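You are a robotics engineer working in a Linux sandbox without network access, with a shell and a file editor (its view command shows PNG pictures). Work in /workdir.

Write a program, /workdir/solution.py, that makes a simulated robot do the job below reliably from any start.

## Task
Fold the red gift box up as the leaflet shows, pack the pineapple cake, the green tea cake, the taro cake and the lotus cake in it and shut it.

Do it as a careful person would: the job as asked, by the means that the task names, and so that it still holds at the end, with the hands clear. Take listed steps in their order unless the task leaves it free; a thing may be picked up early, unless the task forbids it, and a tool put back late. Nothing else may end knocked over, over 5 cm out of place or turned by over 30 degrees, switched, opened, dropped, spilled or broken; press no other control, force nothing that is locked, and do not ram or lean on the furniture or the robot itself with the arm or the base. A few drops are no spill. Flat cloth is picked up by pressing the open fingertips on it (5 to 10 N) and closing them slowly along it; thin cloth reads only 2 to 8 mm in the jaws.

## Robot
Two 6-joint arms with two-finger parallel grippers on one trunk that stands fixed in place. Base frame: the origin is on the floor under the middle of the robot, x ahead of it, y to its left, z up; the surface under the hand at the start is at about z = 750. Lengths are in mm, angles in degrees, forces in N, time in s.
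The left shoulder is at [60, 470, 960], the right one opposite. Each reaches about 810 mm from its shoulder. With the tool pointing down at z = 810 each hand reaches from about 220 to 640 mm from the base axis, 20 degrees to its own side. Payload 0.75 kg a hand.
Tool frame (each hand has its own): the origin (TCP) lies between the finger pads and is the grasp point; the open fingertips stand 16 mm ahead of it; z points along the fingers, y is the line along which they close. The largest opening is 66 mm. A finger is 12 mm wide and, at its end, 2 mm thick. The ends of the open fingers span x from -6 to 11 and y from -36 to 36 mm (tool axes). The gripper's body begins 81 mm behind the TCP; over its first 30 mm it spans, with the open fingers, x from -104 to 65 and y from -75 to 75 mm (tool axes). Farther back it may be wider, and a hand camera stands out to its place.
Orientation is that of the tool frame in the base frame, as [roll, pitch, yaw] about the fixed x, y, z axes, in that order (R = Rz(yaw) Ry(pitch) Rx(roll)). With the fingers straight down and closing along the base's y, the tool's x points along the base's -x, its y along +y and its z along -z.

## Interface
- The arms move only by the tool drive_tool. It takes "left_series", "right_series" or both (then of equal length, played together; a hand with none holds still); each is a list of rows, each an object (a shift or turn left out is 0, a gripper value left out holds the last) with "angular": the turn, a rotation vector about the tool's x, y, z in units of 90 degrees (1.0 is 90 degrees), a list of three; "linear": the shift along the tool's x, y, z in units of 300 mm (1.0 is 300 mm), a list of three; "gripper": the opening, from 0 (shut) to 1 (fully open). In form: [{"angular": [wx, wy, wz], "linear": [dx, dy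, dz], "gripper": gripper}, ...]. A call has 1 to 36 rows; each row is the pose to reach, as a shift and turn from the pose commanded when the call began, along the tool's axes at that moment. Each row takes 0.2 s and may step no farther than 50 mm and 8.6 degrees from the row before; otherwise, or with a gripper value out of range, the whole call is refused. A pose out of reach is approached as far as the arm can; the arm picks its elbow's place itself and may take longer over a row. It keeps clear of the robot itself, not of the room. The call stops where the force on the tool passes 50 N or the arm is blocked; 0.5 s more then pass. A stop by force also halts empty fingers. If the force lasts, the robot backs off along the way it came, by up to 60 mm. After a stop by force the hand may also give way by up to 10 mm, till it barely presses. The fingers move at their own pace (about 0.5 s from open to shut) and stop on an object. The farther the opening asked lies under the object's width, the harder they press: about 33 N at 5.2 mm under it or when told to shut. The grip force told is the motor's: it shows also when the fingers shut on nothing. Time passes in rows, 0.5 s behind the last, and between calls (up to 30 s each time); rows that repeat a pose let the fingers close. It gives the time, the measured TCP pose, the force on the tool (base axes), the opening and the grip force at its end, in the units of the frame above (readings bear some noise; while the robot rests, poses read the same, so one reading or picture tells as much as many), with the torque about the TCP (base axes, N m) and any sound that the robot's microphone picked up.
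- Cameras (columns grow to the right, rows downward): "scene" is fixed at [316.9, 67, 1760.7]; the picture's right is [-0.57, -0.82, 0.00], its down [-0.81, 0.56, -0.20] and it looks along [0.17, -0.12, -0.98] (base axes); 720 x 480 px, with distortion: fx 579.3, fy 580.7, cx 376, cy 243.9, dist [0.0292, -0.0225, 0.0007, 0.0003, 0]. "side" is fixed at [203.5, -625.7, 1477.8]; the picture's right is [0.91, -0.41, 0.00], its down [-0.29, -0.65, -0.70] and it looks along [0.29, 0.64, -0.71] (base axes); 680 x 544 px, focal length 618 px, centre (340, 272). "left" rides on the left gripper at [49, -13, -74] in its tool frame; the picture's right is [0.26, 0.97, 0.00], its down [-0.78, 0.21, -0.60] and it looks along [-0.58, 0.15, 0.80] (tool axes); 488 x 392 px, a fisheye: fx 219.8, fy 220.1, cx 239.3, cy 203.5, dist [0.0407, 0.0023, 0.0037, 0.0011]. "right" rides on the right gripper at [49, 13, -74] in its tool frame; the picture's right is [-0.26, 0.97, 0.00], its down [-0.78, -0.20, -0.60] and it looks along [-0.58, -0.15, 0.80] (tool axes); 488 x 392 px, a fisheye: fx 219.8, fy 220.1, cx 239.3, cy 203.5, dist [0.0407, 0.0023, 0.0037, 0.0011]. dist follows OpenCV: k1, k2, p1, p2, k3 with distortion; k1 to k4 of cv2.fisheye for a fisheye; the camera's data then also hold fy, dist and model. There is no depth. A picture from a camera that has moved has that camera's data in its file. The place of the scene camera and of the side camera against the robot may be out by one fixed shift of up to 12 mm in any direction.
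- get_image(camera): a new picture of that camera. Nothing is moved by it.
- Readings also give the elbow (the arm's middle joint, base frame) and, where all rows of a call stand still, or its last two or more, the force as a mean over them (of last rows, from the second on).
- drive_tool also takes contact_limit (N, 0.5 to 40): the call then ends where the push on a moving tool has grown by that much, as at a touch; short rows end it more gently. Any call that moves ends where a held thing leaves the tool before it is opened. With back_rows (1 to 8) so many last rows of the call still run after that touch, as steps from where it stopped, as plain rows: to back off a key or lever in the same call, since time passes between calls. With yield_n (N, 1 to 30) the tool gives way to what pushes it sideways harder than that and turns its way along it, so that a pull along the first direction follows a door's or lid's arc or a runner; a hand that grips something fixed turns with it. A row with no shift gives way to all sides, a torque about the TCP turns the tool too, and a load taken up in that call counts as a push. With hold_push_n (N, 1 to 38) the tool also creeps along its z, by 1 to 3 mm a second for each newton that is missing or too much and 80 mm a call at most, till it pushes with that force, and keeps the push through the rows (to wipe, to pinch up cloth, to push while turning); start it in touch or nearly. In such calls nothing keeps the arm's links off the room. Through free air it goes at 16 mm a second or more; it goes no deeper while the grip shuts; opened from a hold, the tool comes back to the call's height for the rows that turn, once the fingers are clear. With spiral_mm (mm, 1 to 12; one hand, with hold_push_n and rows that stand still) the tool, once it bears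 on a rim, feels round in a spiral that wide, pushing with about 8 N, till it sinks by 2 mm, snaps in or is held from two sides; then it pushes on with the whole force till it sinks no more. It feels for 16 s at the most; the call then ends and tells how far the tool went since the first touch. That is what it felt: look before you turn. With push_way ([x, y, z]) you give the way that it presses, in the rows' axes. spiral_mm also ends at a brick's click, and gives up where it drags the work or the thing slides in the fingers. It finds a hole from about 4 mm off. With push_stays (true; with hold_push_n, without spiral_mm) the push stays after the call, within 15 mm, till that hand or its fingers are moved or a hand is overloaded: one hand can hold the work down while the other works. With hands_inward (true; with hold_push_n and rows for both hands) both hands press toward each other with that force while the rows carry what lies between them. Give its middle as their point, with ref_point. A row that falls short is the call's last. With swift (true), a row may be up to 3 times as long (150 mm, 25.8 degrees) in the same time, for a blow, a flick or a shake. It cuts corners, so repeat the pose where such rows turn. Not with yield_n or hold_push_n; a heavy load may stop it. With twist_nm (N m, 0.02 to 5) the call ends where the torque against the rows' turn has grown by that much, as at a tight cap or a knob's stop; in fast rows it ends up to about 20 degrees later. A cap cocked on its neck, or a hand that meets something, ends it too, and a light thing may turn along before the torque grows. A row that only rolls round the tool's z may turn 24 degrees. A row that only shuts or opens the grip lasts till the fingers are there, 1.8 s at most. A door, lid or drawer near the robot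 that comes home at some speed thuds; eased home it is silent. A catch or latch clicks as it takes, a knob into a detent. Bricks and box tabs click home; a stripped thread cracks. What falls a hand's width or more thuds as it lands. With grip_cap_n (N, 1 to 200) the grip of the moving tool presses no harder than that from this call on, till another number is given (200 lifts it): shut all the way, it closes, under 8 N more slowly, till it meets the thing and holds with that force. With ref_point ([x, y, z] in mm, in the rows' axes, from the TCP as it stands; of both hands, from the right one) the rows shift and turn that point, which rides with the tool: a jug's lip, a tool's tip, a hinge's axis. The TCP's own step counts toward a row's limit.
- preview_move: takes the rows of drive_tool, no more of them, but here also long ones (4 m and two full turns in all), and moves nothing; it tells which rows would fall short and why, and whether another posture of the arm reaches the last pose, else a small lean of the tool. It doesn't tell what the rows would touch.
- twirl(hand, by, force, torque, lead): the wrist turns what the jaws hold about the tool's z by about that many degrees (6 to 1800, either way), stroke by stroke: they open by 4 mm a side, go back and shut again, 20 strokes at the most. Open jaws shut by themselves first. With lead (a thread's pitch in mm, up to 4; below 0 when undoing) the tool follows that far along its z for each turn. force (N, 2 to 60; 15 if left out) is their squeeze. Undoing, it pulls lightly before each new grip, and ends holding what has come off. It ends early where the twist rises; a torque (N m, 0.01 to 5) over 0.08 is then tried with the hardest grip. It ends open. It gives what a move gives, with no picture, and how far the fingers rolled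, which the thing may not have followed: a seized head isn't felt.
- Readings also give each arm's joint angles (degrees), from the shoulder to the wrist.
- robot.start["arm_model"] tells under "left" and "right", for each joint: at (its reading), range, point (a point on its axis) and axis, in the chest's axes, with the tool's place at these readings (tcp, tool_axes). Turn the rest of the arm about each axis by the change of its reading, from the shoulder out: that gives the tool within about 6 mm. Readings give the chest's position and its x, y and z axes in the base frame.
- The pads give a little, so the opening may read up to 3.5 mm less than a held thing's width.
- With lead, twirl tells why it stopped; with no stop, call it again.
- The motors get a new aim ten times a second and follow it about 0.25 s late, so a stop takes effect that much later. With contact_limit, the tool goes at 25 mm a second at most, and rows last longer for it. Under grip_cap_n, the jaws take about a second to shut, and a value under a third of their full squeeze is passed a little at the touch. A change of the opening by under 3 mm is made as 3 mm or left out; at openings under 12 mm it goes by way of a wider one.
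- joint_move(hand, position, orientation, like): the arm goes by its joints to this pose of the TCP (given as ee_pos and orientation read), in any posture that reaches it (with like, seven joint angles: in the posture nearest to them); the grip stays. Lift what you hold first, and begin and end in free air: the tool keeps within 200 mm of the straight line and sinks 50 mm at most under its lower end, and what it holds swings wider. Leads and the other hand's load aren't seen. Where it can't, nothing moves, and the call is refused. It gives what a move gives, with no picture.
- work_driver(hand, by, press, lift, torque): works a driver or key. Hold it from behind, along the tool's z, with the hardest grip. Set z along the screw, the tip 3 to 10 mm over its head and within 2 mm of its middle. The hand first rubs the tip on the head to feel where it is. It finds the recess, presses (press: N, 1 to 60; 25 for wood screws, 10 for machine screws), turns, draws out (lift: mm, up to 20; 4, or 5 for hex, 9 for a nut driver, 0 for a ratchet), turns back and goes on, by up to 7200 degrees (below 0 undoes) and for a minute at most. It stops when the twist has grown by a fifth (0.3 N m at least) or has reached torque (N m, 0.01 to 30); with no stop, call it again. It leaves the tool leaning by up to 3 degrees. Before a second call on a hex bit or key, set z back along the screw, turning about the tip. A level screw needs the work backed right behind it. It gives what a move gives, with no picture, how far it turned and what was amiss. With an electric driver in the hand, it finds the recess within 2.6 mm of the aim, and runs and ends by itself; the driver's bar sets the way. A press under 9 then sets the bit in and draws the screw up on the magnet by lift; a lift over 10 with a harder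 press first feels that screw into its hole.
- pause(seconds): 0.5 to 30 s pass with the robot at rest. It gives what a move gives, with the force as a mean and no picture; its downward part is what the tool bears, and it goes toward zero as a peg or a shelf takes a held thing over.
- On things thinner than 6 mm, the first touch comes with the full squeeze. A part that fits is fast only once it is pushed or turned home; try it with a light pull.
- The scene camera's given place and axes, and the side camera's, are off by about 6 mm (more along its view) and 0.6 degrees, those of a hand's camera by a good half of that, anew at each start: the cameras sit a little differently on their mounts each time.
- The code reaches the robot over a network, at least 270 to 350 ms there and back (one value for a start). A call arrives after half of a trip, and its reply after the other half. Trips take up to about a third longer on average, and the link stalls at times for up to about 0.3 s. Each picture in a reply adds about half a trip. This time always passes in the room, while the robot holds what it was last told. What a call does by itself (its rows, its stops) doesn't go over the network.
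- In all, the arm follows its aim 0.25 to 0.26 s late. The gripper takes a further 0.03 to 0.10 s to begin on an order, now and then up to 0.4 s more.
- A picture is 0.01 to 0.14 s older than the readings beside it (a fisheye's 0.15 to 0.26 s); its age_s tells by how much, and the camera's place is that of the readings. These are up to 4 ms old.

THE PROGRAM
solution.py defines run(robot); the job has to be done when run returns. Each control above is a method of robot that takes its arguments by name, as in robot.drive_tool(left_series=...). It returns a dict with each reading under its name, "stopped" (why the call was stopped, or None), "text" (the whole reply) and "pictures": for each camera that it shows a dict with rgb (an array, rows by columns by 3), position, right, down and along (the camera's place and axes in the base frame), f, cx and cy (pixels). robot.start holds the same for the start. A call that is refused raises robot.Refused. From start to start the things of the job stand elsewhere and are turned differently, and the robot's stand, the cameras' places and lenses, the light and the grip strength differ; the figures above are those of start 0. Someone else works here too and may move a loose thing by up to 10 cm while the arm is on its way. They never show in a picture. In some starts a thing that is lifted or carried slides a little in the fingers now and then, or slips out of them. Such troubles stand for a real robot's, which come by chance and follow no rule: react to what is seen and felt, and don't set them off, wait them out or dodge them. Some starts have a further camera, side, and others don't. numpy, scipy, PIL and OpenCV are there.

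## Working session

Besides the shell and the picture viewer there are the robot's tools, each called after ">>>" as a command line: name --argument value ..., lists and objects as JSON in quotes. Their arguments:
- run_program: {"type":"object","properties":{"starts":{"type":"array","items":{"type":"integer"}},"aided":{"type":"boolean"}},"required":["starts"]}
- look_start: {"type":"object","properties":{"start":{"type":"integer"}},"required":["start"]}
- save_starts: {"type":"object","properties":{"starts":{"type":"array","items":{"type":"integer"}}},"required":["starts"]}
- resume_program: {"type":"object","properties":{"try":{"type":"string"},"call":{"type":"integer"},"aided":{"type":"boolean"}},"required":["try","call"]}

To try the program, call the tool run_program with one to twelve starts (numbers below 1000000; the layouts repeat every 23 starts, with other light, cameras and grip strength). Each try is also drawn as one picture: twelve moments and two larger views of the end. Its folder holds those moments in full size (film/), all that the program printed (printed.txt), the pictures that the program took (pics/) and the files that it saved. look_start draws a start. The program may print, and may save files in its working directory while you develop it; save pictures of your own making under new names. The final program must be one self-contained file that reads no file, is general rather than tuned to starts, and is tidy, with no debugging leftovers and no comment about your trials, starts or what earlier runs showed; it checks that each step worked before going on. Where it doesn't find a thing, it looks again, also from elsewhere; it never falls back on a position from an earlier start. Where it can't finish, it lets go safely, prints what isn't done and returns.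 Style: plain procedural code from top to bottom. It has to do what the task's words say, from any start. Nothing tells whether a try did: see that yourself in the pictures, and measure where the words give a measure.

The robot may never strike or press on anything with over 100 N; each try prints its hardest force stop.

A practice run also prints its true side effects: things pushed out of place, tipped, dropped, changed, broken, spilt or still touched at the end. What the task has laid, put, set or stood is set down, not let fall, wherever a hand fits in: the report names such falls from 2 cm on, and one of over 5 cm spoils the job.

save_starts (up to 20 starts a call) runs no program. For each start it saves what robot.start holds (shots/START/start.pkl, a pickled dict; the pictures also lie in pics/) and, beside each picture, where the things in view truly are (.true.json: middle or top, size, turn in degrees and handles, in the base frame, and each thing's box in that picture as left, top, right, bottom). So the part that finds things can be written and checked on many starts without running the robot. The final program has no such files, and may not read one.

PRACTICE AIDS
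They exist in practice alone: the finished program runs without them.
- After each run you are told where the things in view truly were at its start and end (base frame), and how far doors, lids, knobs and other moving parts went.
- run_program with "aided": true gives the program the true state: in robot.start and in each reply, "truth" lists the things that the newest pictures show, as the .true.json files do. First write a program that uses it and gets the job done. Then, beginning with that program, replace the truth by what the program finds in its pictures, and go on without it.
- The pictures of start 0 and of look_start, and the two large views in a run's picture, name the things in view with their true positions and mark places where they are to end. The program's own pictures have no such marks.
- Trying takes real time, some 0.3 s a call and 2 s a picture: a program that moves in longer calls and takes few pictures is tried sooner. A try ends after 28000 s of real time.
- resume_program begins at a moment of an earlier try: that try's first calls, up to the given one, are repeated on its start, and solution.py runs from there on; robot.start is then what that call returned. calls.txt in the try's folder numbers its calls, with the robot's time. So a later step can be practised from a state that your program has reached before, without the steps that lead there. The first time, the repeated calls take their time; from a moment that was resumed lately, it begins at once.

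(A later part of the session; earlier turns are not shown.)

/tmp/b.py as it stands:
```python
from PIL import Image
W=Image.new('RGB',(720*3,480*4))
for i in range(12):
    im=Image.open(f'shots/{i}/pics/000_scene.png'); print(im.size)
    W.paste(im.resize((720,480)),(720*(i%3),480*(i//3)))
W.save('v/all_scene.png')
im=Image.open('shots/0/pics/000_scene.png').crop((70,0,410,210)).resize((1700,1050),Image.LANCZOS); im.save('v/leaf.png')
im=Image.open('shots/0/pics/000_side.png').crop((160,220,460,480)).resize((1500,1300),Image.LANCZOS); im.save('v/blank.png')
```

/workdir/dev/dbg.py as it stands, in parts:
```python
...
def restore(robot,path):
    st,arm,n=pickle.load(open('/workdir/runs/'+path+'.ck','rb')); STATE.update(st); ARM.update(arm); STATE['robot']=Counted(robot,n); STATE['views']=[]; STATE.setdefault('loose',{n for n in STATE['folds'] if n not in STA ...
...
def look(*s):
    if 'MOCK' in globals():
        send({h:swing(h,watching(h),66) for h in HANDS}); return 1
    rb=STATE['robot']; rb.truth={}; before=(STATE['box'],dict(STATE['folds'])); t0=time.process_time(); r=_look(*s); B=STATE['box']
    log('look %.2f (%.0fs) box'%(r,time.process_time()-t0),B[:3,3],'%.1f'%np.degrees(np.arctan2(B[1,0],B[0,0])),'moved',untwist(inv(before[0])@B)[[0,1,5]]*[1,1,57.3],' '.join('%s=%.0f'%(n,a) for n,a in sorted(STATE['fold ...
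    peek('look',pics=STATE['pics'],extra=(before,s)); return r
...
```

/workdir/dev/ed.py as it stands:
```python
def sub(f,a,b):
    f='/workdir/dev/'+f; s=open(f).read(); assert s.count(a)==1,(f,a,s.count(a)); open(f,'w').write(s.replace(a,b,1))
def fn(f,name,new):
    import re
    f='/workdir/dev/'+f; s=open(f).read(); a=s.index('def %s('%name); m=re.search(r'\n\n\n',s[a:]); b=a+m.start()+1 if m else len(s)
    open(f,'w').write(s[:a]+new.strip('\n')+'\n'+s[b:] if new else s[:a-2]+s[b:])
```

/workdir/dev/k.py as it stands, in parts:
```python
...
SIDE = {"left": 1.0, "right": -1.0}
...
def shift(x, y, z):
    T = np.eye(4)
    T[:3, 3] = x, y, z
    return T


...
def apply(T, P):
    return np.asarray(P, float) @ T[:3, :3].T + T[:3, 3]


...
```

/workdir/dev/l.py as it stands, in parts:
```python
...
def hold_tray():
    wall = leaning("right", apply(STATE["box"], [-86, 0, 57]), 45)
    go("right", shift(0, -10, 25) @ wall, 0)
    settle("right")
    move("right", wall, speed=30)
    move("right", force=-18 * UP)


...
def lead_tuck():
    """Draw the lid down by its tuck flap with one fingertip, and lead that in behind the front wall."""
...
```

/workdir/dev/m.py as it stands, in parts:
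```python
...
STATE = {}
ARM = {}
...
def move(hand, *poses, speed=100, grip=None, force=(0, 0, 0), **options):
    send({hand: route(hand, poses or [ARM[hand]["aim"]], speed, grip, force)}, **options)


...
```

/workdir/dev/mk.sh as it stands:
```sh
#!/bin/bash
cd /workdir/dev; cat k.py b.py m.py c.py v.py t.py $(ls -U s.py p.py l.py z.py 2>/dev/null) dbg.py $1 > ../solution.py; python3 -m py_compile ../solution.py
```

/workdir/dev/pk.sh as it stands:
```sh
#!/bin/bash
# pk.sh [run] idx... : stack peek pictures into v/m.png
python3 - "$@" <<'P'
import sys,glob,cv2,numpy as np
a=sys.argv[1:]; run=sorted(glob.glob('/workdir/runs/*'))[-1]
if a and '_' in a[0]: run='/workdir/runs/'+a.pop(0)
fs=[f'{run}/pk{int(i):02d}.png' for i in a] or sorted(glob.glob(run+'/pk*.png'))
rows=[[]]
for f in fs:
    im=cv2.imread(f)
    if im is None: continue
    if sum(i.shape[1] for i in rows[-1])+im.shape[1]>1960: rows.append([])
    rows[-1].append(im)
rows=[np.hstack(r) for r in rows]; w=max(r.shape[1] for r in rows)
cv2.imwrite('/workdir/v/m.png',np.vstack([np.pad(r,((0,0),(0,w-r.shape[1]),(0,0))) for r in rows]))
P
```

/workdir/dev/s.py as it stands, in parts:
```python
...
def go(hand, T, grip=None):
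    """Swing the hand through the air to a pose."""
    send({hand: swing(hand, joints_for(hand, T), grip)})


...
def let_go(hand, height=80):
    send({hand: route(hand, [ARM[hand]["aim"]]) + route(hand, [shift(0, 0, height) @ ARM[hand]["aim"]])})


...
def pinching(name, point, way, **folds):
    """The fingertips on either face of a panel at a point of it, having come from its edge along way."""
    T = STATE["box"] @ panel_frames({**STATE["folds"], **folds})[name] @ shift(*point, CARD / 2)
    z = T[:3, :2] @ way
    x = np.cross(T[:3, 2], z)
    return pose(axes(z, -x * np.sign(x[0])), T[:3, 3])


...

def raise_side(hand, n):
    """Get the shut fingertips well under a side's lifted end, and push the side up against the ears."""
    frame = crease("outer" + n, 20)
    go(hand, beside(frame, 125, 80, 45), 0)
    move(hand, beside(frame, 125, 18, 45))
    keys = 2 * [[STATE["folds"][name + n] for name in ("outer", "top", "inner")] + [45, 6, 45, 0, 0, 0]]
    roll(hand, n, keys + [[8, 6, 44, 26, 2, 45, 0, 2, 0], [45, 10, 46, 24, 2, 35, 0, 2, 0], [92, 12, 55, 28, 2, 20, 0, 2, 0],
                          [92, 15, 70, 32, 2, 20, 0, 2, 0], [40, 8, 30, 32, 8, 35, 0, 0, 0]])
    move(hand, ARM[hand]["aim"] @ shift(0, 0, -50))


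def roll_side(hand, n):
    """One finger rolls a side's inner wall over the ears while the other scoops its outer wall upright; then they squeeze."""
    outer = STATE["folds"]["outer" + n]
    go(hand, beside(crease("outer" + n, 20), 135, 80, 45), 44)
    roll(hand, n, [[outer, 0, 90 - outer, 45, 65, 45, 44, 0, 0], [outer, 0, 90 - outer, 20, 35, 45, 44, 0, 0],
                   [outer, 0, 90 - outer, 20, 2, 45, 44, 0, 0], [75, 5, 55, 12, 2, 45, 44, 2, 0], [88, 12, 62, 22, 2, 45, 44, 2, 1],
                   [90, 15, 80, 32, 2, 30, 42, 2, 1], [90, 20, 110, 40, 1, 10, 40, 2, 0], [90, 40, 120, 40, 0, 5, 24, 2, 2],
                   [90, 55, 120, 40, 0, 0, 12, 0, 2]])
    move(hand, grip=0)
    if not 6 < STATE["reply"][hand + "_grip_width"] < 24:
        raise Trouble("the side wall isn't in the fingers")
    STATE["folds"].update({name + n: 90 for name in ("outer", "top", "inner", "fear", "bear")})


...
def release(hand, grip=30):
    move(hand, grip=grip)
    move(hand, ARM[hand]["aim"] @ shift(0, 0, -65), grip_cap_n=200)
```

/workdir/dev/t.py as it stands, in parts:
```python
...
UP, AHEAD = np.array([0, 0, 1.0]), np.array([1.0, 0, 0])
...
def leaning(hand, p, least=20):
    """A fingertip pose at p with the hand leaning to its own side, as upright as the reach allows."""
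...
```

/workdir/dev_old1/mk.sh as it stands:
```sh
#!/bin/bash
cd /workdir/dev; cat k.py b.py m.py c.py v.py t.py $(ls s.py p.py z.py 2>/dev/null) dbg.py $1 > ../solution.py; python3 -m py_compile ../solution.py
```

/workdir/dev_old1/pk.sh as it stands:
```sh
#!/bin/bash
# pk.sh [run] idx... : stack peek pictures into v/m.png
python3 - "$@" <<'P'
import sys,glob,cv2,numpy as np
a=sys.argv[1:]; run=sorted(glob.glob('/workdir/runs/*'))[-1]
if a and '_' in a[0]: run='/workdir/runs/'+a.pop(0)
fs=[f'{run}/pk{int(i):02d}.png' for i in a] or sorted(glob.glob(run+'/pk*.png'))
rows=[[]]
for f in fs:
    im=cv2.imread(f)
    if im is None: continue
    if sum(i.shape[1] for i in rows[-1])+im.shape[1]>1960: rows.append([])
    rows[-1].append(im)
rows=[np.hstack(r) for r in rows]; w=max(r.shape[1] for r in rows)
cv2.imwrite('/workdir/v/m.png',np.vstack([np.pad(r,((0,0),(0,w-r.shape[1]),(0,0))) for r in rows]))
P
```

```bash
cd /workdir/dev; cat t.py p.py
```

```text
# ---------------------------------------------------------------- placing the hands

UP, AHEAD = np.array([0, 0, 1.0]), np.array([1.0, 0, 0])


def axes(z, x):
    z = unit(z)
    y = unit(np.cross(z, x))
    return np.c_[np.cross(y, z), y, z]


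def tool(p, z, x):
    return STATE["box"] @ pose(axes(z, x), p)


HAND_CORNERS = np.array([(x, s * y, z) for s in (1, -1) for x, y, z in
                         ((-30, 75, -97), (22, 75, -97), (-107, 22, -108), (-107, 22, -152), (63, 26, -85), (0, 36, 0))])


def reachable(hand, T):
    """Whether the arm gets there, with the hand clear of the robot's own platform."""
    corners = apply(T, HAND_CORNERS)
    if np.any((corners[:, 0] < 224) & (corners[:, 2] < 860)):
        return False
    try:
        return joints_for(hand, T)[4] > np.radians(15)
    except Trouble:
        return False


def leaning(hand, p, least=20):
    """A fingertip pose at p with the hand leaning to its own side, as upright as the reach allows."""
    for tilt in range(least, 46, 5):
        for ahead in (0, 0.2, 0.4):
            T = pose(axes([ahead, -SIDE[hand] * np.tan(np.radians(tilt)), -1], -AHEAD), p)
            if reachable(hand, shift(8, -8 * SIDE[hand], -5) @ T) and reachable(hand, shift(0, 0, 40) @ T):
                return T
    return None


def watching(hand):
    """A posture beside the box from which the hand's camera sees all of it."""
    middle = STATE["box"][:3, 3]
    eye = np.array([middle[0] - 30, middle[1] + 230 * SIDE[hand], middle[2] + 270])
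    view = axes(middle + [0, 0, 30] - eye, -SIDE[hand] * AHEAD)
    return joints_for(hand, pose(view, eye) @ turn(0, np.radians(-12)) @ inv(ARM[hand]["mount"]))


def look(*groups):
    """Step back, take a picture with every camera, and bring the model of the box up to date."""
    rows = {hand: swing(hand, watching(hand), 66) for hand in HANDS}
    send({hand: rows[hand] + rows[hand][-1:] for hand in HANDS})
    for hand in HANDS:
        if ARM[hand]["guessed"]:
            jump(hand, watching(hand))
    STATE["pics"] = [snap(name) for name in HANDS + tuple(STATE["fixed"])]
    return update_box(STATE["pics"], groups)


def find_table(pics):
    """Map how far each place lies inside the table's edge."""
    z = STATE["box"][2, 3]
    pale = sum(from_above(pic, np.float32(redness(pic)[1].min(2) > 0.6), z, 5.0) for pic in pics)
    plan = cv2.morphologyEx(np.uint8(pale > 1.5), cv2.MORPH_OPEN, np.ones((7, 7)))
    hull = cv2.fillConvexPoly(np.zeros_like(plan), cv2.convexHull(cv2.findNonZero(plan)), 1)
    STATE["table"] = 5.0 * cv2.distanceTransform(hull, cv2.DIST_L2, 5)


def on_table(p, margin):
    return STATE["table"][np.clip(p[0] / 5, 0, 179).astype(int), np.clip(p[1] / 5 + 150, 0, 299).astype(int)] >= margin


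MIDDLE = shift(0, 42, 0)


def drag_blank(goal):
    """Drag the flat blank toward a pose, with the fingertips of both hands pressed on it."""
    spots = [(u, v) for v, wide in ((-80, 110), (-30, 180), (30, 180), (80, 110), (130, 70), (175, 100), (235, 50))
             for u in np.linspace(-wide, wide, 1 + wide // 20)]
    start = STATE["box"] @ MIDDLE
    way = untwist(inv(start) @ goal @ MIDDLE)
    for share in (1, 0.7, 0.5, 0.35, 0.2):
        path = [start @ twist(way * share * t) @ inv(MIDDLE) for t in np.linspace(0, 1, 7)]
        tracks = [np.array([apply(T, [u, v, CARD + 1]) for T in path]) for u, v in spots]
        tracks = [P for P in tracks if all(295 < p[0] < max(goal[0, 3] + 160, start[0, 3] + 60) and on_table(p, 20) for p in P)]
        usable = [[P for P in tracks if all(leaning(hand, p) is not None for p in P)] for hand in HANDS]
        pairs = [(np.min(P[:, 1] - Q[:, 1]), P, Q) for P in usable[0] for Q in usable[1]]
        apart, *pair = max(pairs, key=lambda pair: pair[0], default=[0])
        if apart > 170:
            break
    else:
        raise Trouble("the flat box can't be reached with both hands")
    poses = {hand: [leaning(hand, p) for p in P] for hand, P in zip(HANDS, pair)}
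    send({hand: swing(hand, joints_for(hand, shift(0, 0, 40) @ poses[hand][0]), 0) for hand in HANDS})
    send({hand: route(hand, poses[hand][:1], 50) + route(hand, poses[hand][:1], force=-8 * UP) for hand in HANDS})
    send({hand: [(command_for(hand, blend(A, B, t), 2 * unit(B[:3, 3] - A[:3, 3]) - 8 * UP), 0)
                 for A, B in zip(poses[hand], poses[hand][1:]) for t in (0.33, 0.67, 1)] for hand in HANDS}, contact_limit=30)
    send({hand: route(hand, [poses[hand][-1]]) + route(hand, [shift(0, 0, 40) @ poses[hand][-1]]) for hand in HANDS})
    STATE["box"] = path[-1]


def make_pushes():
    """Strokes of a fingertip against the blank's edge: its track, and the shift and turn of the blank's middle.

    Places are complex numbers in the blank's own axes; each stroke has nine steps."""
    half = [(0 - 96j, 1j), (45 - 107j, 1j), (95 - 104j, 1j), (152 - 51j, 1j), (183 - 49j, 1j), (152 + 51j, -1j), (183 + 49j, -1j),
            (0 + 258j, -1j), (38 + 258j, -1j), (135 - 72j, -1), (135 + 72j, -1), (200 - 33j, -1), (200, -1), (200 + 33j, -1),
            (120 + 171j, -1), (72 + 223j, -1)]
    pushes = []
    for point, inward in half + [(-np.conj(point), -np.conj(inward)) for point, inward in half]:
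        for slant, length in itertools.product((-0.3, 0.01, 0.3), (20, 35, 55, 80, 110, 150)):
            lever, way = point - 42j - 4 * inward, inward * np.exp(1j * slant)
            spin = (np.conj(lever) * way).imag / 115 ** 2
            turns = np.exp(1j * spin * np.linspace(0, length, 9) / abs(way + 1j * spin * lever))
            shifts = way * (turns - 1) / (1j * spin)
            pushes.append([shifts + turns * lever - 9 * inward * (np.arange(9) == 0), shifts, turns])
    return np.transpose(pushes, (1, 0, 2))


PUSHES = make_pushes()
CORNERS = np.array([complex(u, v - 42) for outline in OUTLINES.values() for u, v in outline if np.hypot(u, v - 42) > 165])


def rate_pushes(place, facing, goal, farthest):
    """For each stroke from a pose of the blank: how far from the goal it ends, its hand, its track and its end."""
    track, middle, turns = place + facing * PUSHES[0], place + facing * PUSHES[1], facing * PUSHES[2]
    miss = np.hypot(np.abs(middle[:, -1] - complex(*goal[:2, 3])), 200 * np.angle(turns[:, -1] / complex(*goal[:2, 0])))
    free = on_table((track.real, track.imag), 15) & (track.real > 292) & (track.real < farthest + 150)
    free &= on_table((middle.real, middle.imag), 45) & (middle.real < farthest + 20)
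    for top, _ in STATE["cakes"].values():
        cake = (complex(*top[:2, 3]) - middle[:, 2::2]) / turns[:, 2::2]
        free[:, 2::2] &= np.abs(cake[..., None] - CORNERS).min(2) > 45
        free &= np.abs(track - complex(*top[:2, 3])) > 60
    ease = []
    for hand in HANDS:
        ray = track - complex(60, 470 * SIDE[hand])
        outward = np.diff(np.abs(ray)) / np.abs(np.diff(ray))
        ease.append(np.minimum(0.6 - outward.max(1), (680 - np.abs(ray).max(1)) / 200))
    miss[~free.all(1) | (np.max(ease, 0) < 0)] = np.inf
    return miss, np.argmax(ease, 0), track, middle[:, -1], turns[:, -1]


def push_blank(goal):
    """Push the flat blank by its edge toward a pose, with the first of the few strokes that lead nearest."""
    start, goal = STATE["box"] @ MIDDLE, goal @ MIDDLE
    farthest = max(start[0, 3], goal[0, 3] + 25)
    miss, hands, tracks, places, facings = rate_pushes(complex(*start[:2, 3]), complex(*start[:2, 0]), goal, farthest)
    plans = beam = [(miss[i], i, places[i], facings[i]) for i in np.argsort(miss)[:max(1, np.isfinite(miss).sum())]]
    for toll in (14, 24, 32):
        longer = []
        for _, first, *end in beam:
            further, _, _, *ends = rate_pushes(*end, goal, farthest)
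            longer += [(further[i] + toll, first, ends[0][i], ends[1][i]) for i in np.argsort(further)[:6]]
        beam = sorted(longer, key=FIRST)[:100]
        plans = plans + beam
    best = min(plans, key=lambda plan: plan[0] + 0.1 * miss[plan[1]])[1]
    hand = HANDS[hands[best]]
    poses = [leaning(hand, [p.real, p.imag, start[2, 3] - 1]) for p in tracks[best]]
    if np.isinf(miss[best]) or any(T is None for T in poses):
        raise Trouble("the flat box is out of reach")
    send({hand: swing(hand, joints_for(hand, shift(0, 0, 40) @ poses[0]), 0), other(hand): swing(other(hand), HOME)})
    move(hand, poses[0], speed=40, force=-1.5 * UP)
    move(hand, *poses, speed=25, force=-1.5 * UP, contact_limit=20)
    move(hand, shift(0, 0, 40) @ poses[-1])
    STATE["box"] = level(places[best].real, places[best].imag, start[2, 3], np.angle(facings[best])) @ inv(MIDDLE)


# ---------------------------------------------------------------- the cakes

FACES = [(54.0, 33.0, 22.0), (54.0, 22.0, 33.0), (33.0, 22.0, 54.0)]


def patch(pic, frame, half):
    """Logarithm of the picture on a frame's xy plane, one cell a millimetre."""
    X, Y = np.mgrid[-half:half + 1, -half:half + 1]
    at = project(pic, apply(inv(pic["pose"]) @ frame, np.stack([X, Y, 0 * X], -1))).astype(np.float32)
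    return np.log(cv2.remap(redness(pic)[1], at[..., 0], at[..., 1], cv2.INTER_LINEAR, borderMode=cv2.BORDER_REPLICATE) + 0.1)


def fit_face(pic, xy, size, reach=22):
    """The best match of a carton's top face near a place: sharpness of its four edges, and its pose."""
    a, b, half = int(size[0]), int(size[1]), reach + 32

    def match(yaw):
        frame = level(*xy, STATE["box"][2, 3] + size[2], np.radians(yaw))
        image = cv2.GaussianBlur(patch(pic, frame, half), (0, 0), 0.8)
        ends = np.linalg.norm(cv2.blur(np.gradient(image, axis=0), (b - 4 | 1, 1)), axis=2)
        sides = np.linalg.norm(cv2.blur(np.gradient(image, axis=1), (1, a - 4 | 1)), axis=2)
        edges = [np.roll(ends, k, 0) for k in (a // 2, a // 2 - a)] + [np.roll(sides, k, 1) for k in (b // 2, b // 2 - b)]
        score = (4 / np.sum(1 / (np.array(edges) + 1e-6), 0))[32:-32, 32:-32]
        i, j = np.unravel_index(np.argmax(score), score.shape)
        return score[i, j], yaw, frame @ shift(i - reach + a % 2 / 2, j - reach + b % 2 / 2, 0)

    yaw = max(map(match, range(0, 180, 5)), key=FIRST)[1]
    return max(map(match, range(yaw - 3, yaw + 4)), key=FIRST)[::2]


def tint(pic, top, size):
    """Colour of a top face against the table round it: red and blue over green, and brightness."""
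    image = patch(pic, top, 55)
    a, b = int(size[0] / 2) - 3, int(size[1] / 2) - 3
    ring = np.vstack([image[0], image[-1], image[:, 0], image[:, -1]])
    table = np.median(ring[ring.min(1) >= np.median(ring.min(1))], 0)
    r, g, b = np.mean(image[55 - a:56 + a, 55 - b:56 + b], (0, 1)) - table
    return np.array([r - g, b - g, g])


TINTS = {"pineapple": (0.16, -0.92), "green tea": (-0.29, -0.38), "taro": (0.16, 0.33), "lotus": (0.06, -0.045)}


def check_cake(pic, name, xy, reach=22):
    """The named cake near a place in a picture: the sharpness of its edges, its top face and its size; None if it isn't there."""
    found = []
    for size in FACES:
        sharpness, top = fit_face(pic, xy, size, reach)
        colour = tint(pic, top, size)
        odd = np.log(complex(*colour[:2]) / complex(*TINTS[name]) + 1e-9)
        if sharpness > 0.015 and abs(odd.real) < 1.1 and abs(odd.imag) < 0.55 and colour[2] > -1.1:
            found.append((sharpness * (1 if size == FACES[0] else 0.6), top, size))
    return max(found, key=FIRST, default=None)


def confirm_cake(pics, name, xy):
    """Like check_cake, for the fit that the other pictures bear out best, and with the sum of their sharpness."""
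    fits = sorted(filter(None, (check_cake(pic, name, xy, 14) for pic in pics)), key=FIRST)
    backed = [(sum(sharpness for sharpness, T, faces in fits[:i] if faces == size and alike(T, top, 9)), top, size)
              for i, (_, top, size) in enumerate(fits)]
    return max(backed, key=FIRST, default=(0, None, None))


def alike(A, B, within):
    """Whether two poses of a cake's top face are nearly the same."""
    return np.linalg.norm((A - B)[:2, 3]) < within and abs(A[:2, 0] @ B[:2, 0]) > 0.975


def spot_cakes(pics):
    """For each cake, the places where the pictures agree on a blot of its tint, the likeliest first."""
    sums, count = dict.fromkeys(TINTS, 0), 0.3
    for pic in pics:
        red, even = (from_above(pic, image, STATE["box"][2, 3] + 18, 3.0) for image in redness(pic))
        seen = even.max(2) > 0.35
        card = cv2.dilate(cv2.erode(np.uint8(red > 0.2), np.ones((4, 4))), np.ones((11, 11))) > 0
        chroma = np.log((even[..., ::2] + 0.1) / (even[..., 1:2] + 0.1)) * (seen & ~card)[..., None]
        table = [cv2.medianBlur(np.uint8(np.clip(128 + 400 * chroma[..., k], 0, 255)), 35) / 400 - 0.32 for k in (0, 1)]
        for name, colour in TINTS.items():
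            share = (chroma[..., 0] - table[0] + 1j * (chroma[..., 1] - table[1])) / complex(*colour)
            blot = np.clip(share.real - 0.7 * np.abs(share.imag), -1, 1) * (seen & ~card) * np.where(np.abs(share) < 6, 1, -1)
            sums[name] += seen * (cv2.blur(blot, (11, 11)) - 2 * np.abs(cv2.blur(blot, (35, 35))))
        count += seen
    places = {}
    for name in TINTS:
        score = cv2.GaussianBlur(sums[name] / count, (0, 0), 1.5)
        peaks = np.argwhere((score == cv2.dilate(score, np.ones((21, 21)))) & (score > 0.1))
        spots = [3.0 * at - [0, 750] for at in sorted(peaks, key=lambda at: -score[tuple(at)])]
        places[name] = [xy for xy in spots if 200 < xy[0] < 760 and abs(xy[1]) < 650][:4]
    return places


def find_cakes(names):
    """Look the table over, from other places if need be, till the named cakes are found."""
    pics, missing = [], list(names)
    for waists, enough in (((35, 0), 0.08), ((-20, 55), 0.07), ((15, 70), 0.03)):
        for waist in waists:
            for hands in ([HANDS] if waist < 40 else [HANDS[:1], HANDS[1:]]):
                rows = {hand: swing(hand, np.r_[np.radians(waist) * (hand in hands), HOME[1:]], 66) for hand in HANDS}
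                send({hand: rows[hand] + rows[hand][-1:] for hand in HANDS})
                pics += [snap(name) for name in hands + tuple(STATE["fixed"])]
        places = spot_cakes(pics)
        for name in list(missing):
            support, *fit = max((confirm_cake(pics, name, xy) for xy in places[name]), key=FIRST, default=[0])
            if support > enough:
                STATE["cakes"][name] = fit
                missing.remove(name)
        if not missing:
            return pics
    raise Trouble("not found: " + ", ".join(missing))


def choose_grasp(top, size, packing):
    """The hand and the fingertips' pose on a cake; for packing upright and on its ends."""
    choices = []
    for hand in HANDS:
        for quarter in (1, 3) if packing else range(4):
            for tilt in (0,) if packing else (0, 15, -15, 30, -30, 40, -40):
                grasp = shift(0, 0, -5) @ turn(2, quarter * np.pi / 2) @ turn(1, np.radians(180 + tilt)) @ shift(0, 0, 5 if packing else 9)
                T = top @ grasp
                if (all(reachable(hand, shift(6, -6 * SIDE[hand], z) @ T) for z in (0, 45)) and reachable(hand, T @ shift(0, 0, -80))
                        and apply(T, HAND_CORNERS[HAND_CORNERS[:, 2] < 0])[:, 2].min() > STATE["box"][2, 3] + 32):
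                    q = joints_for(hand, T)
                    choices.append((abs(tilt) / 15 + quarter % 2 + abs(q[5]) / 2 - SIDE[hand] * top[1, 3] / 100, hand, grasp))
    return min(choices, key=FIRST)[1:] if choices else None


def pick(name, packing):
    """Go over a cake, look at it from there, and take it gently; gives the hand and its grasp."""
    for _ in range(5):
        top, size = STATE["cakes"][name]
        choice = choose_grasp(top, size, packing)
        if choice is None:
            raise Trouble("the %s cake is out of reach" % name)
        hand, grasp = choice
        above = top @ grasp @ shift(0, 0, -80)
        send({hand: swing(hand, joints_for(hand, above), 66), other(hand): swing(other(hand), HOME)})
        settle(hand, 2)
        fit = check_cake(snap(hand), name, top[:2, 3])
        if fit is None:
            find_cakes([name])
            continue
        STATE["cakes"][name] = fit[1:]
        seen = fit[1] @ turn(2, np.pi * (fit[1][:2, 0] @ top[:2, 0] < 0))
        if fit[2] == size and alike(seen, top, 12):
            break
    else:
        raise Trouble("the %s cake doesn't stay in its place" % name)
    move(hand, seen @ grasp @ shift(0, 0, -28))
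    settle(hand)
    move(hand, seen @ grasp, speed=40)
    settle(hand)
    move(hand, grip=0, grip_cap_n=4.5)
    STATE["carrying"] = hand, seen @ grasp
    move(hand, shift(0, 0, 34) @ seen @ grasp, speed=60)
    if abs(STATE["reply"][hand + "_grip_width"] - np.abs(grasp[:2, 1]) @ size[:2]) > 6:
        raise Trouble("the %s cake isn't in the fingers" % name)
    return hand, grasp


def in_the_way(xy, margin=0):
    """Whether a cake there would be met by the blank on its way, or by the hands at work."""
    start, goal = ((T @ MIDDLE)[:2, 3] for T in (STATE["box"], STATE["bench"]))
    return min(np.linalg.norm(np.linspace(start, goal, 12) - xy, axis=1) - np.linspace(265, 290, 12)) < margin


def park(name):
    """Set a cake down on a free place beside the work, within easy reach."""
    hand, grasp = pick(name, False)
    start, size = ARM[hand]["aim"] @ inv(grasp), STATE["cakes"][name][1]
    others = [top[:2, 3] for key, (top, _) in STATE["cakes"].items() if key != name]
    spots = [np.array([x, SIDE[hand] * y]) for x in range(340, 521, 30) for y in range(300, 581, 35)]
    spots = [xy for xy in spots if not in_the_way(xy, 30) and on_table(xy, 60) and all(np.linalg.norm(xy - p) > 105 for p in others)]
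    for xy in sorted(spots, key=lambda xy: xy[0] + abs(xy[1])):
        for spin in np.radians([0, 30, -30, 60, -60, 90, -90, 120, -120]):
            path = [shift(*(t * (xy - start[:2, 3])), 0) @ start @ turn(2, t * spin) for t in np.linspace(0, 1, 9)]
            goal = shift(0, 0, -34) @ path[-1]
            if all(reachable(hand, T @ grasp) for T in path + [goal]) and reachable(hand, goal @ grasp @ shift(0, 0, -65)):
                move(hand, *[T @ grasp for T in path], speed=140)
                move(hand, goal @ grasp, speed=40)
                STATE["cakes"][name], STATE["carrying"] = (goal, size), None
                return release(hand, 66)
    move(hand, shift(0, 0, -34) @ start @ grasp, speed=40)
    raise Trouble("there is no free place for the %s cake" % name)


def pack(name, u, v):
    """Set a cake down on the floor of the box."""
    if choose_grasp(*STATE["cakes"][name], True) is None:
        park(name)
    hand = choose_grasp(*STATE["cakes"][name], True)[0]
    goal = level(STATE["bench"][0, 3] + 10, 45 * SIDE[hand], STATE["box"][2, 3], np.pi / 2)
    if not reachable(hand, tool([u - 12 * SIDE[hand], v, 90], -UP, [0, 1, 0])):
        bring(hand, goal)
        look()
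    hand, grasp = pick(name, True)
    size = STATE["cakes"][name][1]
    goals = [STATE["box"] @ level(u, v, CARD + size[2], yaw) @ grasp for yaw in (0, np.pi)]
    goal = min(goals, key=lambda T: T[0, 0])
    over = shift(0, 0, 70) @ goal
    near = shift(0, SIDE[hand] * 190 - (goal - STATE["box"])[1, 3], 0)
    move(hand, *straight(hand, near @ shift(0, 0, 32) @ goal), near @ over, over, speed=140)
    settle(hand)
    move(hand, shift(0, 0, 26) @ goal, speed=60)
    settle(hand)
    move(hand, goal, speed=30)
    STATE["cakes"][name], STATE["carrying"] = (goal @ inv(grasp), size), None
    move(hand, grip=size[0] + 7)
    move(hand, shift(0, 0, 20) @ goal, speed=40)
    move(hand, over, near @ over, grip_cap_n=200)
```

```bash
cd /workdir/dev; python3 - <<'E'
from ed import *
sub('s.py','''def roll_side(hand, n):''','''def lift_side(hand, n):
    """Take a side whose inner wall stands steeply by that wall, and draw it up against the ears."""
    def at(*angles):
        return pinching("inner" + n, (176 * SIDE[hand], 20), (-SIDE[hand], 0), **dict(zip(names, angles)))

    names = [name + n for name in ("outer", "top", "inner")]
    outer, top, inner = (STATE["folds"][name] for name in names)
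    start = np.array([outer, top, max(inner, 46 - outer - top)])
    go(hand, shift(0, 0, 40) @ at(*start) @ shift(0, 0, -50), 50)
    move(hand, at(*start) @ shift(0, 0, -40), at(*start))
    move(hand, grip=0)
    move(hand, *[at(*angles) for angles in np.linspace(start, (92, 0, 0), 10)], speed=60, force=2 * UP)
    move(hand, at(70, 0, 15), at(46, 0, 28), speed=60)
    release(hand, 50)


def roll_side(hand, n):''')
sub('z.py','''        else:
            raise_side(hand, n)
''','''        elif sum(angles) < 28:
            raise_side(hand, n)
        else:
            lift_side(hand, n)
''')
E
./pk.sh 087_start16 24 25 26; grep "^look" ../runs/087_start16/log.txt | sed -n 24,30p | cut -c1-260; sed -n '/^>> 543/,/^>> 564/p' ../runs/087_start16/log.txt | cut -c1-250
```

```text
look 0.57 (2s) box [430.9  25.1 753.6] 89.8 moved [-0.  -0.5 -0. ] back=89 bear+=90 bear-=90 fear+=90 fear-=90 front=91 inner+=90 inner-=90 lid=-28 outer+=90 outer-=90 top+=90 top-=90 tuck=49 wing+=89 wing-=87
look 0.68 (3s) box [377.4 -12.5 753.6] 80.3 moved [-37.8  53.3  -9.5] back=91 bear+=90 bear-=90 fear+=90 fear-=90 front=92 inner+=90 inner-=90 lid=47 outer+=90 outer-=90 top+=90 top-=90 tuck=40 wing+=84 wing-=85
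look 0.67 (1s) box [387.6 -44.2 753.6] 71.7 moved [-69.2  42.4 -18.3] back=91 bear+=90 bear-=90 fear+=90 fear-=90 front=91 inner+=90 inner-=90 lid=47 outer+=90 outer-=90 top+=90 top-=90 tuck=39 wing+=75 wing-=85
look 0.70 (1s) box [432.8   2.1 753.6] 83.4 moved [-22.9  -2.8  -6.6] back=91 bear+=90 bear-=90 fear+=90 fear-=90 front=92 inner+=90 inner-=90 lid=46 outer+=90 outer-=90 top+=90 top-=90 tuck=39 wing+=67 wing-=81
look 0.71 (1s) box [438.   22.7 753.6] 85.2 moved [-2.3 -8.  -4.8] back=91 bear+=90 bear-=90 fear+=90 fear-=90 front=92 inner+=90 inner-=90 lid=50 outer+=90 outer-=90 top+=90 top-=90 tuck=35 wing+=67 wing-=79
look 0.69 (2s) box [393.1  -7.5 753.6] 83.2 moved [-33.8  42.2  -2. ] back=91 bear+=90 bear-=90 fear+=90 fear-=90 front=92 inner+=90 inner-=90 lid=49 outer+=90 outer-=90 top+=90 top-=90 tuck=38 wing+=68 wing-=76
look 0.71 (1s) box [435.5   0.2 753.6] 86.3 moved [-24.8  -5.5  -3.7] back=91 bear+=90 bear-=90 fear+=90 fear-=90 front=92 inner+=90 inner-=90 lid=50 outer+=90 outer-=90 top+=90 top-=90 tuck=36 wing+=69 wing-=75
>> 543 work_lid
look 0.68 (3s) box [377.4 -12.5 753.6] 80.3 moved [-37.8  53.3  -9.5] back=91 bear+=90 bear-=90 fear+=90 fear-=90 front=92 inner+=90 inner-=90 lid=47 outer+=90 outer-=90 top+=90 top-=90 tuck=40 wing+=84 wing-=85
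#25 look: back=91 front=91 lid=46 tuck=40 | box 376 -16 755 80 t0
>> 564 bring left
```

View /workdir/v/m.png

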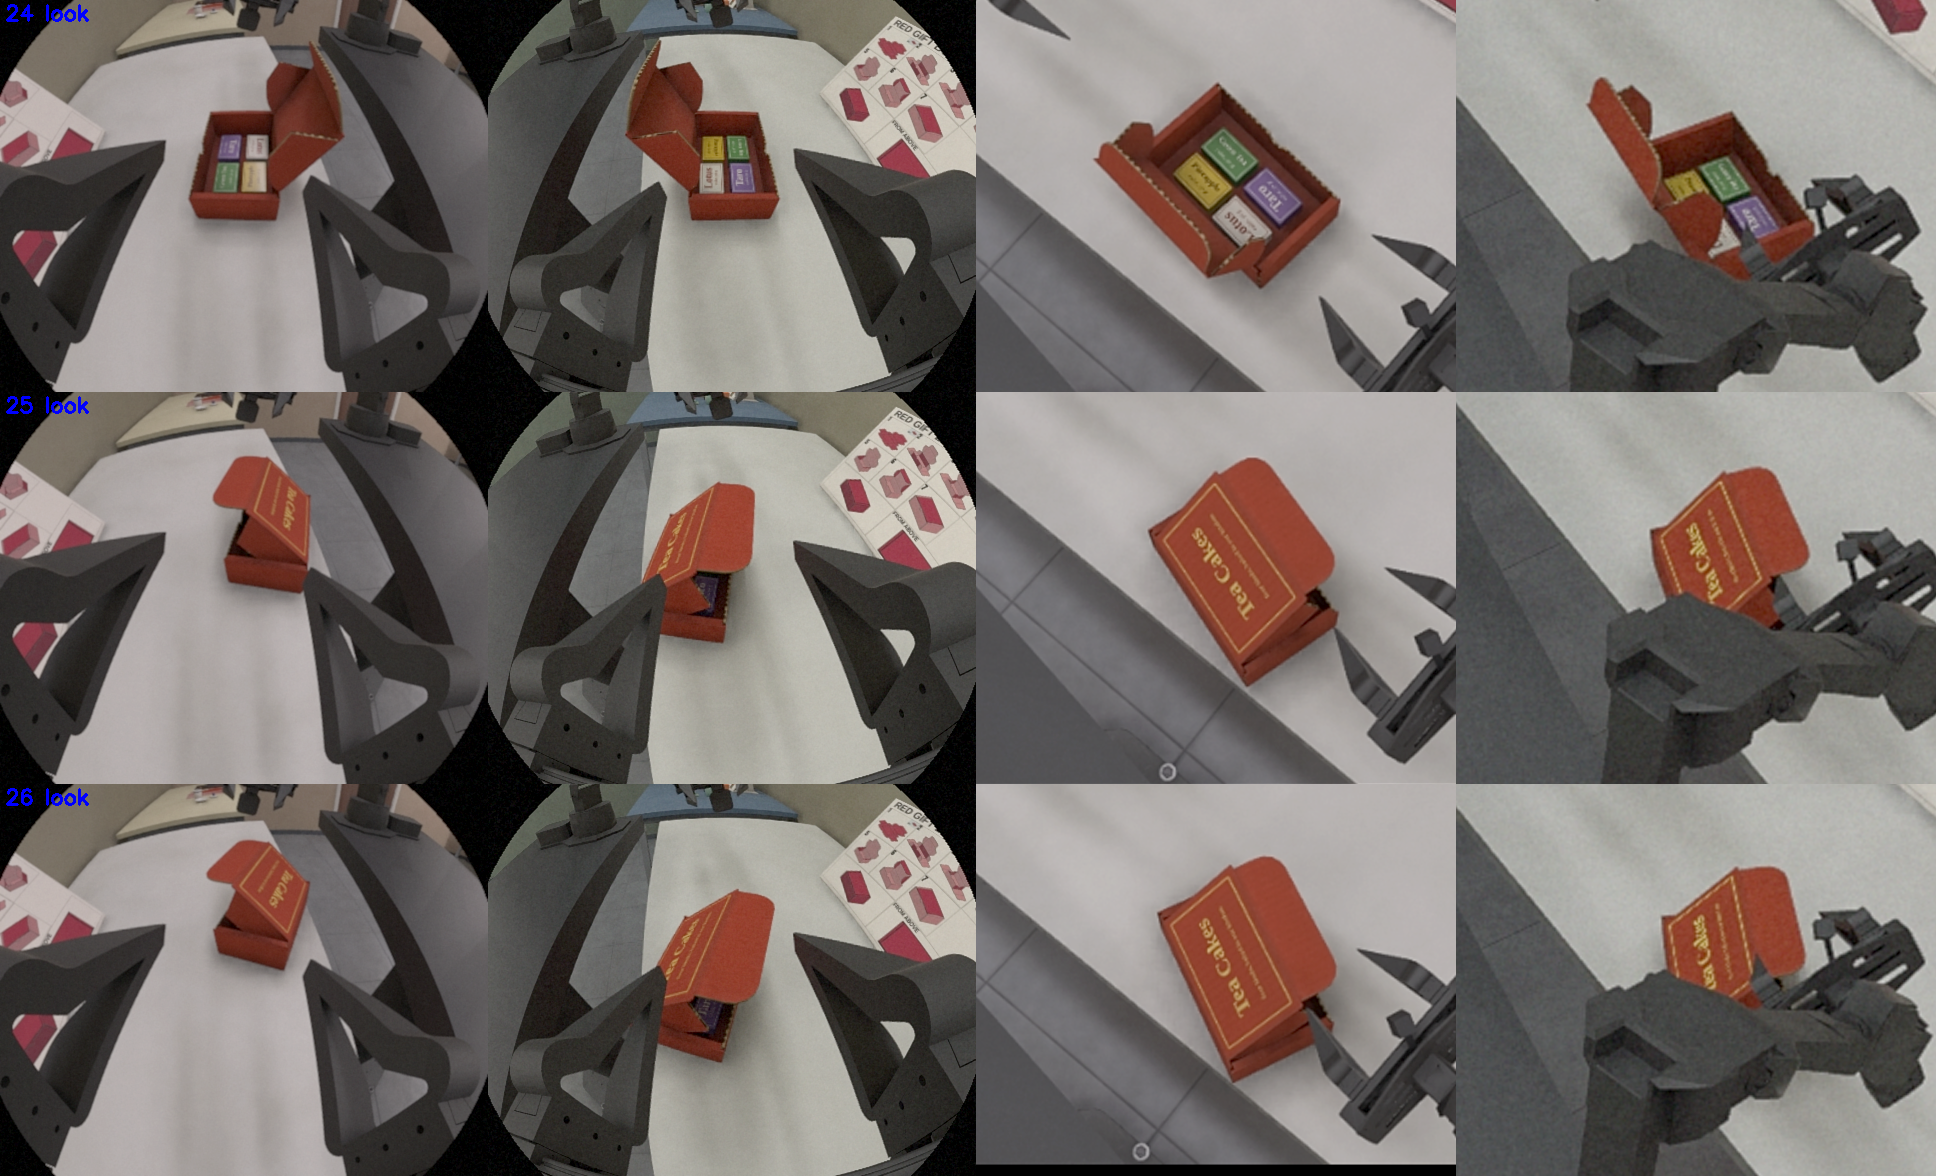

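```bash
cd /workdir/dev; cat > e25.py <<'E'
def main(robot):
    restore(robot,'087_start16/543')
    look("lid tuck")
    hold_tray()
    STATE['talk']=6; STATE['cams']=('left','right','scene','side')
    lead_tuck()
    STATE['talk']=36
    shut = leaning("right", apply(STATE["box"], [-45, -15, 55]), 30)
    let_go("right", 45)
    move("right", shift(0, 0, 45) @ shut, shift(0, 0, 14) @ shut, speed=50)
    move("left", ARM["left"]["aim"] @ shift(0, 0, -60), speed=40)
    for z in (7, 0):
        move("right", shift(0, 0, z) @ shut, speed=25, force=(z - 12) * UP)
    let_go("right")
    STATE['talk']=0
    look("lid tuck")
E
./mk.sh e25.py
```

```text
(no output)
```

>>> resume_program --try "087_start16" --call 543 --aided true

```text
start 16: the program ran to its end; ended at 1190 s after 113 calls; force stops 0; side effects: none; picture: runs/088_start16/film.png
truly, at the start (base frame, mm): red gift box middle [389.0, 74.0, 755.0], turned -69.0 degrees; pineapple cake middle [522.0, 362.0, 764.0], turned -121.0 degrees; red gift box inside top [393.0, 75.0, 756.0], turned -69.0 degrees; green tea cake middle [572.0, 295.0, 764.0], turned 176.0 degrees; taro cake middle [611.0, -94.0, 764.0], turned 42.0 degrees; lotus cake middle [655.0, -180.0, 764.0], turned 140.0 degrees; red gift box left back ear middle [424.0, 204.0, 755.0], turned to 0.0 degrees (shut 90.0, open 0.0); red gift box left inner wall middle [326.0, 236.0, 755.0], turned to 0.0 degrees (shut 90.0, open 0.0); red gift box left wall top middle [337.0, 209.0, 755.0], turned to 0.0 degrees (shut 90.0, open 0.0); red gift box left outer wall middle [347.0, 181.0, 755.0], turned to -0.0 degrees (shut 90.0, open 0.0); red gift box left lid wing middle [504.0, 221.0, 755.0], turned to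 0.0 degrees (shut 90.0, open 0.0); red gift box left front ear middle [276.0, 146.0, 755.0], turned to -0.0 degrees (shut 90.0, open 0.0); red gift box back wall middle [464.0, 103.0, 755.0], turned to -0.0 degrees (shut 90.0, open 0.0); red gift box lid middle [538.0, 131.0, 755.0], turned to -0.0 degrees (shut 90.0, open 0.0); red gift box front wall middle [314.0, 45.0, 755.0], turned to 0.0 degrees (shut 90.0, open 0.0); red gift box tuck flap middle [608.0, 159.0, 755.0], turned to -0.0 degrees (shut 90.0, open 0.0)
truly, at the end (base frame, mm): red gift box middle [387.0, -8.0, 755.0], turned 87.0 degrees; green tea cake middle [407.0, 25.0, 767.0], turned -92.0 degrees; taro cake middle [406.0, -40.0, 767.0], turned 87.0 degrees; red gift box left lid wing middle [383.0, -85.0, 828.0], turned to 87.5 degrees (shut 90.0, open 0.0); red gift box left wall top middle [383.0, -93.0, 808.0], turned to 93.6 degrees (shut 90.0, open 0.0); red gift box tuck flap middle [437.0, -10.0, 876.0], turned to 39.0 degrees (shut 90.0, open 0.0); red gift box left outer wall middle [383.0, -96.0, 782.0], turned to 89.5 degrees (shut 90.0, open 0.0); red gift box right lid wing middle [391.0, 70.0, 828.0], turned to 87.5 degrees (shut 90.0, open 0.0); red gift box lid middle [374.0, -7.0, 842.0], turned to 48.8 degrees (shut 90.0, open 0.0); red gift box right wall top middle [392.0, 78.0, 808.0], turned to 92.5 degrees (shut 90.0, open 0.0); red gift box right outer wall middle [392.0, 81.0, 782.0], turned to 89.5 degrees (shut 90.0, open 0.0); red gift box front wall middle [441.0, -10.0, 781.0], turned to 90.7 degrees (shut 90.0, open 0.0); red gift box back wall middle [334.0, -5.0, 782.0], turned to 90.7 degrees (shut 90.0, open 0.0); leaflet middle [823.0, 109.0, 886.0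], turned -82.0 degrees
truly, parts that move: red gift box left back ear turns from 90 (shut) to 0 (open) degrees: 0 at the start, -35 to 160.7 on the way, 89.5 at the end; red gift box left inner wall turns from 90 (shut) to 0 (open) degrees: 0 at the start, 0 to 110.8 on the way, 85.6 at the end; red gift box left wall top turns from 90 (shut) to 0 (open) degrees: 0 at the start, 0 to 98.9 on the way, 93.6 at the end; red gift box left outer wall turns from 90 (shut) to 0 (open) degrees: -0 at the start, -0 to 90.5 on the way, 89.5 at the end; red gift box left lid wing turns from 90 (shut) to 0 (open) degrees: 0 at the start, -0.5 to 90.4 on the way, 87.5 at the end; red gift box left front ear turns from 90 (shut) to 0 (open) degrees: -0 at the start, -61.9 to 157.1 on the way, 90 at the end; red gift box back wall turns from 90 (shut) to 0 (open) degrees: -0 at the start, -0 to 160.4 on the way, 90.7 at the end; red gift box lid turns from 90 (shut) to 0 (open) degrees: -0 at the start, -99.3 to 87.1 on the way, 48.8 at the end
```

```bash
cd /workdir/dev; cut -c1-170 ../runs/088_start16/log.txt
```

```text
look 0.57 (2s) box [430.6  25.1 753.6] 89.8 moved [ 0.   0.3 -0. ] back=89 bear+=90 bear-=90 fear+=90 fear-=90 front=91 inner+=90 inner-=90 lid=-28 outer+=90 outer-=90 to
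#0 look: bear-=90 fear-=90 inner+=87 inner-=86 lid=-29 outer+=90 outer-=90 top+=93 top-=94 tuck=48 wing+=87 wing-=87 | box 430 21 755 89 t0
    l at [ 22.2 136.3 232.1] aim [ -0.1 142.7 253.4] F [ 0.2 -0.1 -4.1] w 65.8
#1 t: back=89 front=90 | box 430 21 755 89 t0
    l at [  1.7 143.7 254.4] aim [ -0.1 142.7 253.4] F [ 0.9  0.3 -3.5] w 65.8
#2 t:  | box 430 21 755 89 t0
    l at [  0.5 145.2 183.5] aim [ -0.1 142.7 183.4] F [-1.  -1.   2.7] w 65.8
#3 t:  | box 430 21 755 89 t0
    l at [  0.3 143.3 182.3] aim [ -0.1 142.7 183.4] F [ 4.9  3.1 -1.2] w 65.8
#4 t:  | box 430 21 755 89 t0
    l at [  0.4 142.8 182.5] aim [ -0.1 142.7 183.4] F [ 4.7  3.2 -0.3] w 65.8
#5 t:  | box 430 21 755 89 t0
    l at [ -0.5 142.  183.1] aim [ -0.1 142.7 183.4] F [ 4.3  3.1 -0.3] w 65.8
#6 t:  | box 430 21 755 89 t0
    l at [ -1.   83.9 185.3] aim [ -0.1 -15.7  61.5] F [ 5.1  5.5 -0.6] w 65.8
#7 t: lid=-10 tuck=52 | box 430 21 755 89 t0
    l at [ -1.2  40.8 174.3] aim [ -0.1 -15.7  61.5] F [4.2 5.9 0.7] w 65.8
#8 t: lid=9 tuck=57 | box 430 21 755 89 t0
    l at [ -1.1   2.6 146.8] aim [ -0.1 -15.7  61.5] F [4.5 4.8 0.1] w 65.9
#9 t: lid=29 tuck=65 | box 430 21 755 89 t0
    l at [  0.4 -19.  107.4] aim [ -0.1 -15.7  61.5] F [6.4 5.1 1.8] w 65.9
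#10 t: lid=50 tuck=77 | box 428 22 755 90 t0
    l at [  2.4 -18.6  88.9] aim [ -0.1 -15.7  61.5] F [6.9 4.6 0.8] w 65.9
#11 t: lid=60 tuck=85 | box 424 22 755 92 t0
    l at [  3.  -13.3  85. ] aim [ -0.1 -15.7  61.5] F [7.1 4.7 1.4] w 65.9
#12 t: lid=62 tuck=92 wing-=89 | box 421 22 755 94 t0
    l at [  3.  -17.5  68.7] aim [ -0.1 -15.7  61.5] F [8.9 5.  1.2] w 65.9
#13 t: lid=72 tuck=88 | box 421 22 755 94 t0
    l at [  3.6 -19.3  61.9] aim [ -0.1 -15.7  61.5] F [9.  5.3 2.4] w 65.9
#14 t: lid=77 tuck=84 | box 421 22 755 94 t0
    r at [-85.5   1.6 102.6] aim [-86.   0. 102.] F [ 0.8 -0.6 -3.6] w 0.0
#15 t: tuck=63 | box 392 13 755 95 t0
    r at [-45.1 -13.   69.6] aim [-45. -15.  69.] F [-1.2  1.   3. ] w 0.0
#16 t: back=91 lid=82 tuck=50 | box None
    l at [ 21.3 -37.  120.7] aim [ 22.2 -33.8 114.1] F [ 2.2  3.  -2. ] w 65.8
#17 t:  | box None
    r at [-45.4 -13.3  61.5] aim [-45. -15.  62.] F [ 1.1 -0.8  7.3] w 0.0
#18 t: lid=86 tuck=41 | box None
    r at [-44.8 -14.   59.7] aim [-45. -15.  55.] F [-2.7  2.4 17.4] w 0.0
#19 t: front=92 tuck=27 | box None
    r at [-44.3 -15.  136. ] aim [-45. -15. 135.] F [ 0.5 -0.1 -3. ] w 0.0
#20 t: lid=49 tuck=38 | box 401 13 755 99 t0
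look 0.69 (2s) box [389.1  -3.9 753.6] 87.7 moved [-29.2  41.4  -2.1] back=91 bear+=90 bear-=90 fear+=90 fear-=90 front=88 inner+=90 inner-=90 lid=49 outer+=90 outer-=90 
#21 look:  | box 387 -8 755 87 t0
CHECKPOINT end call 656
```

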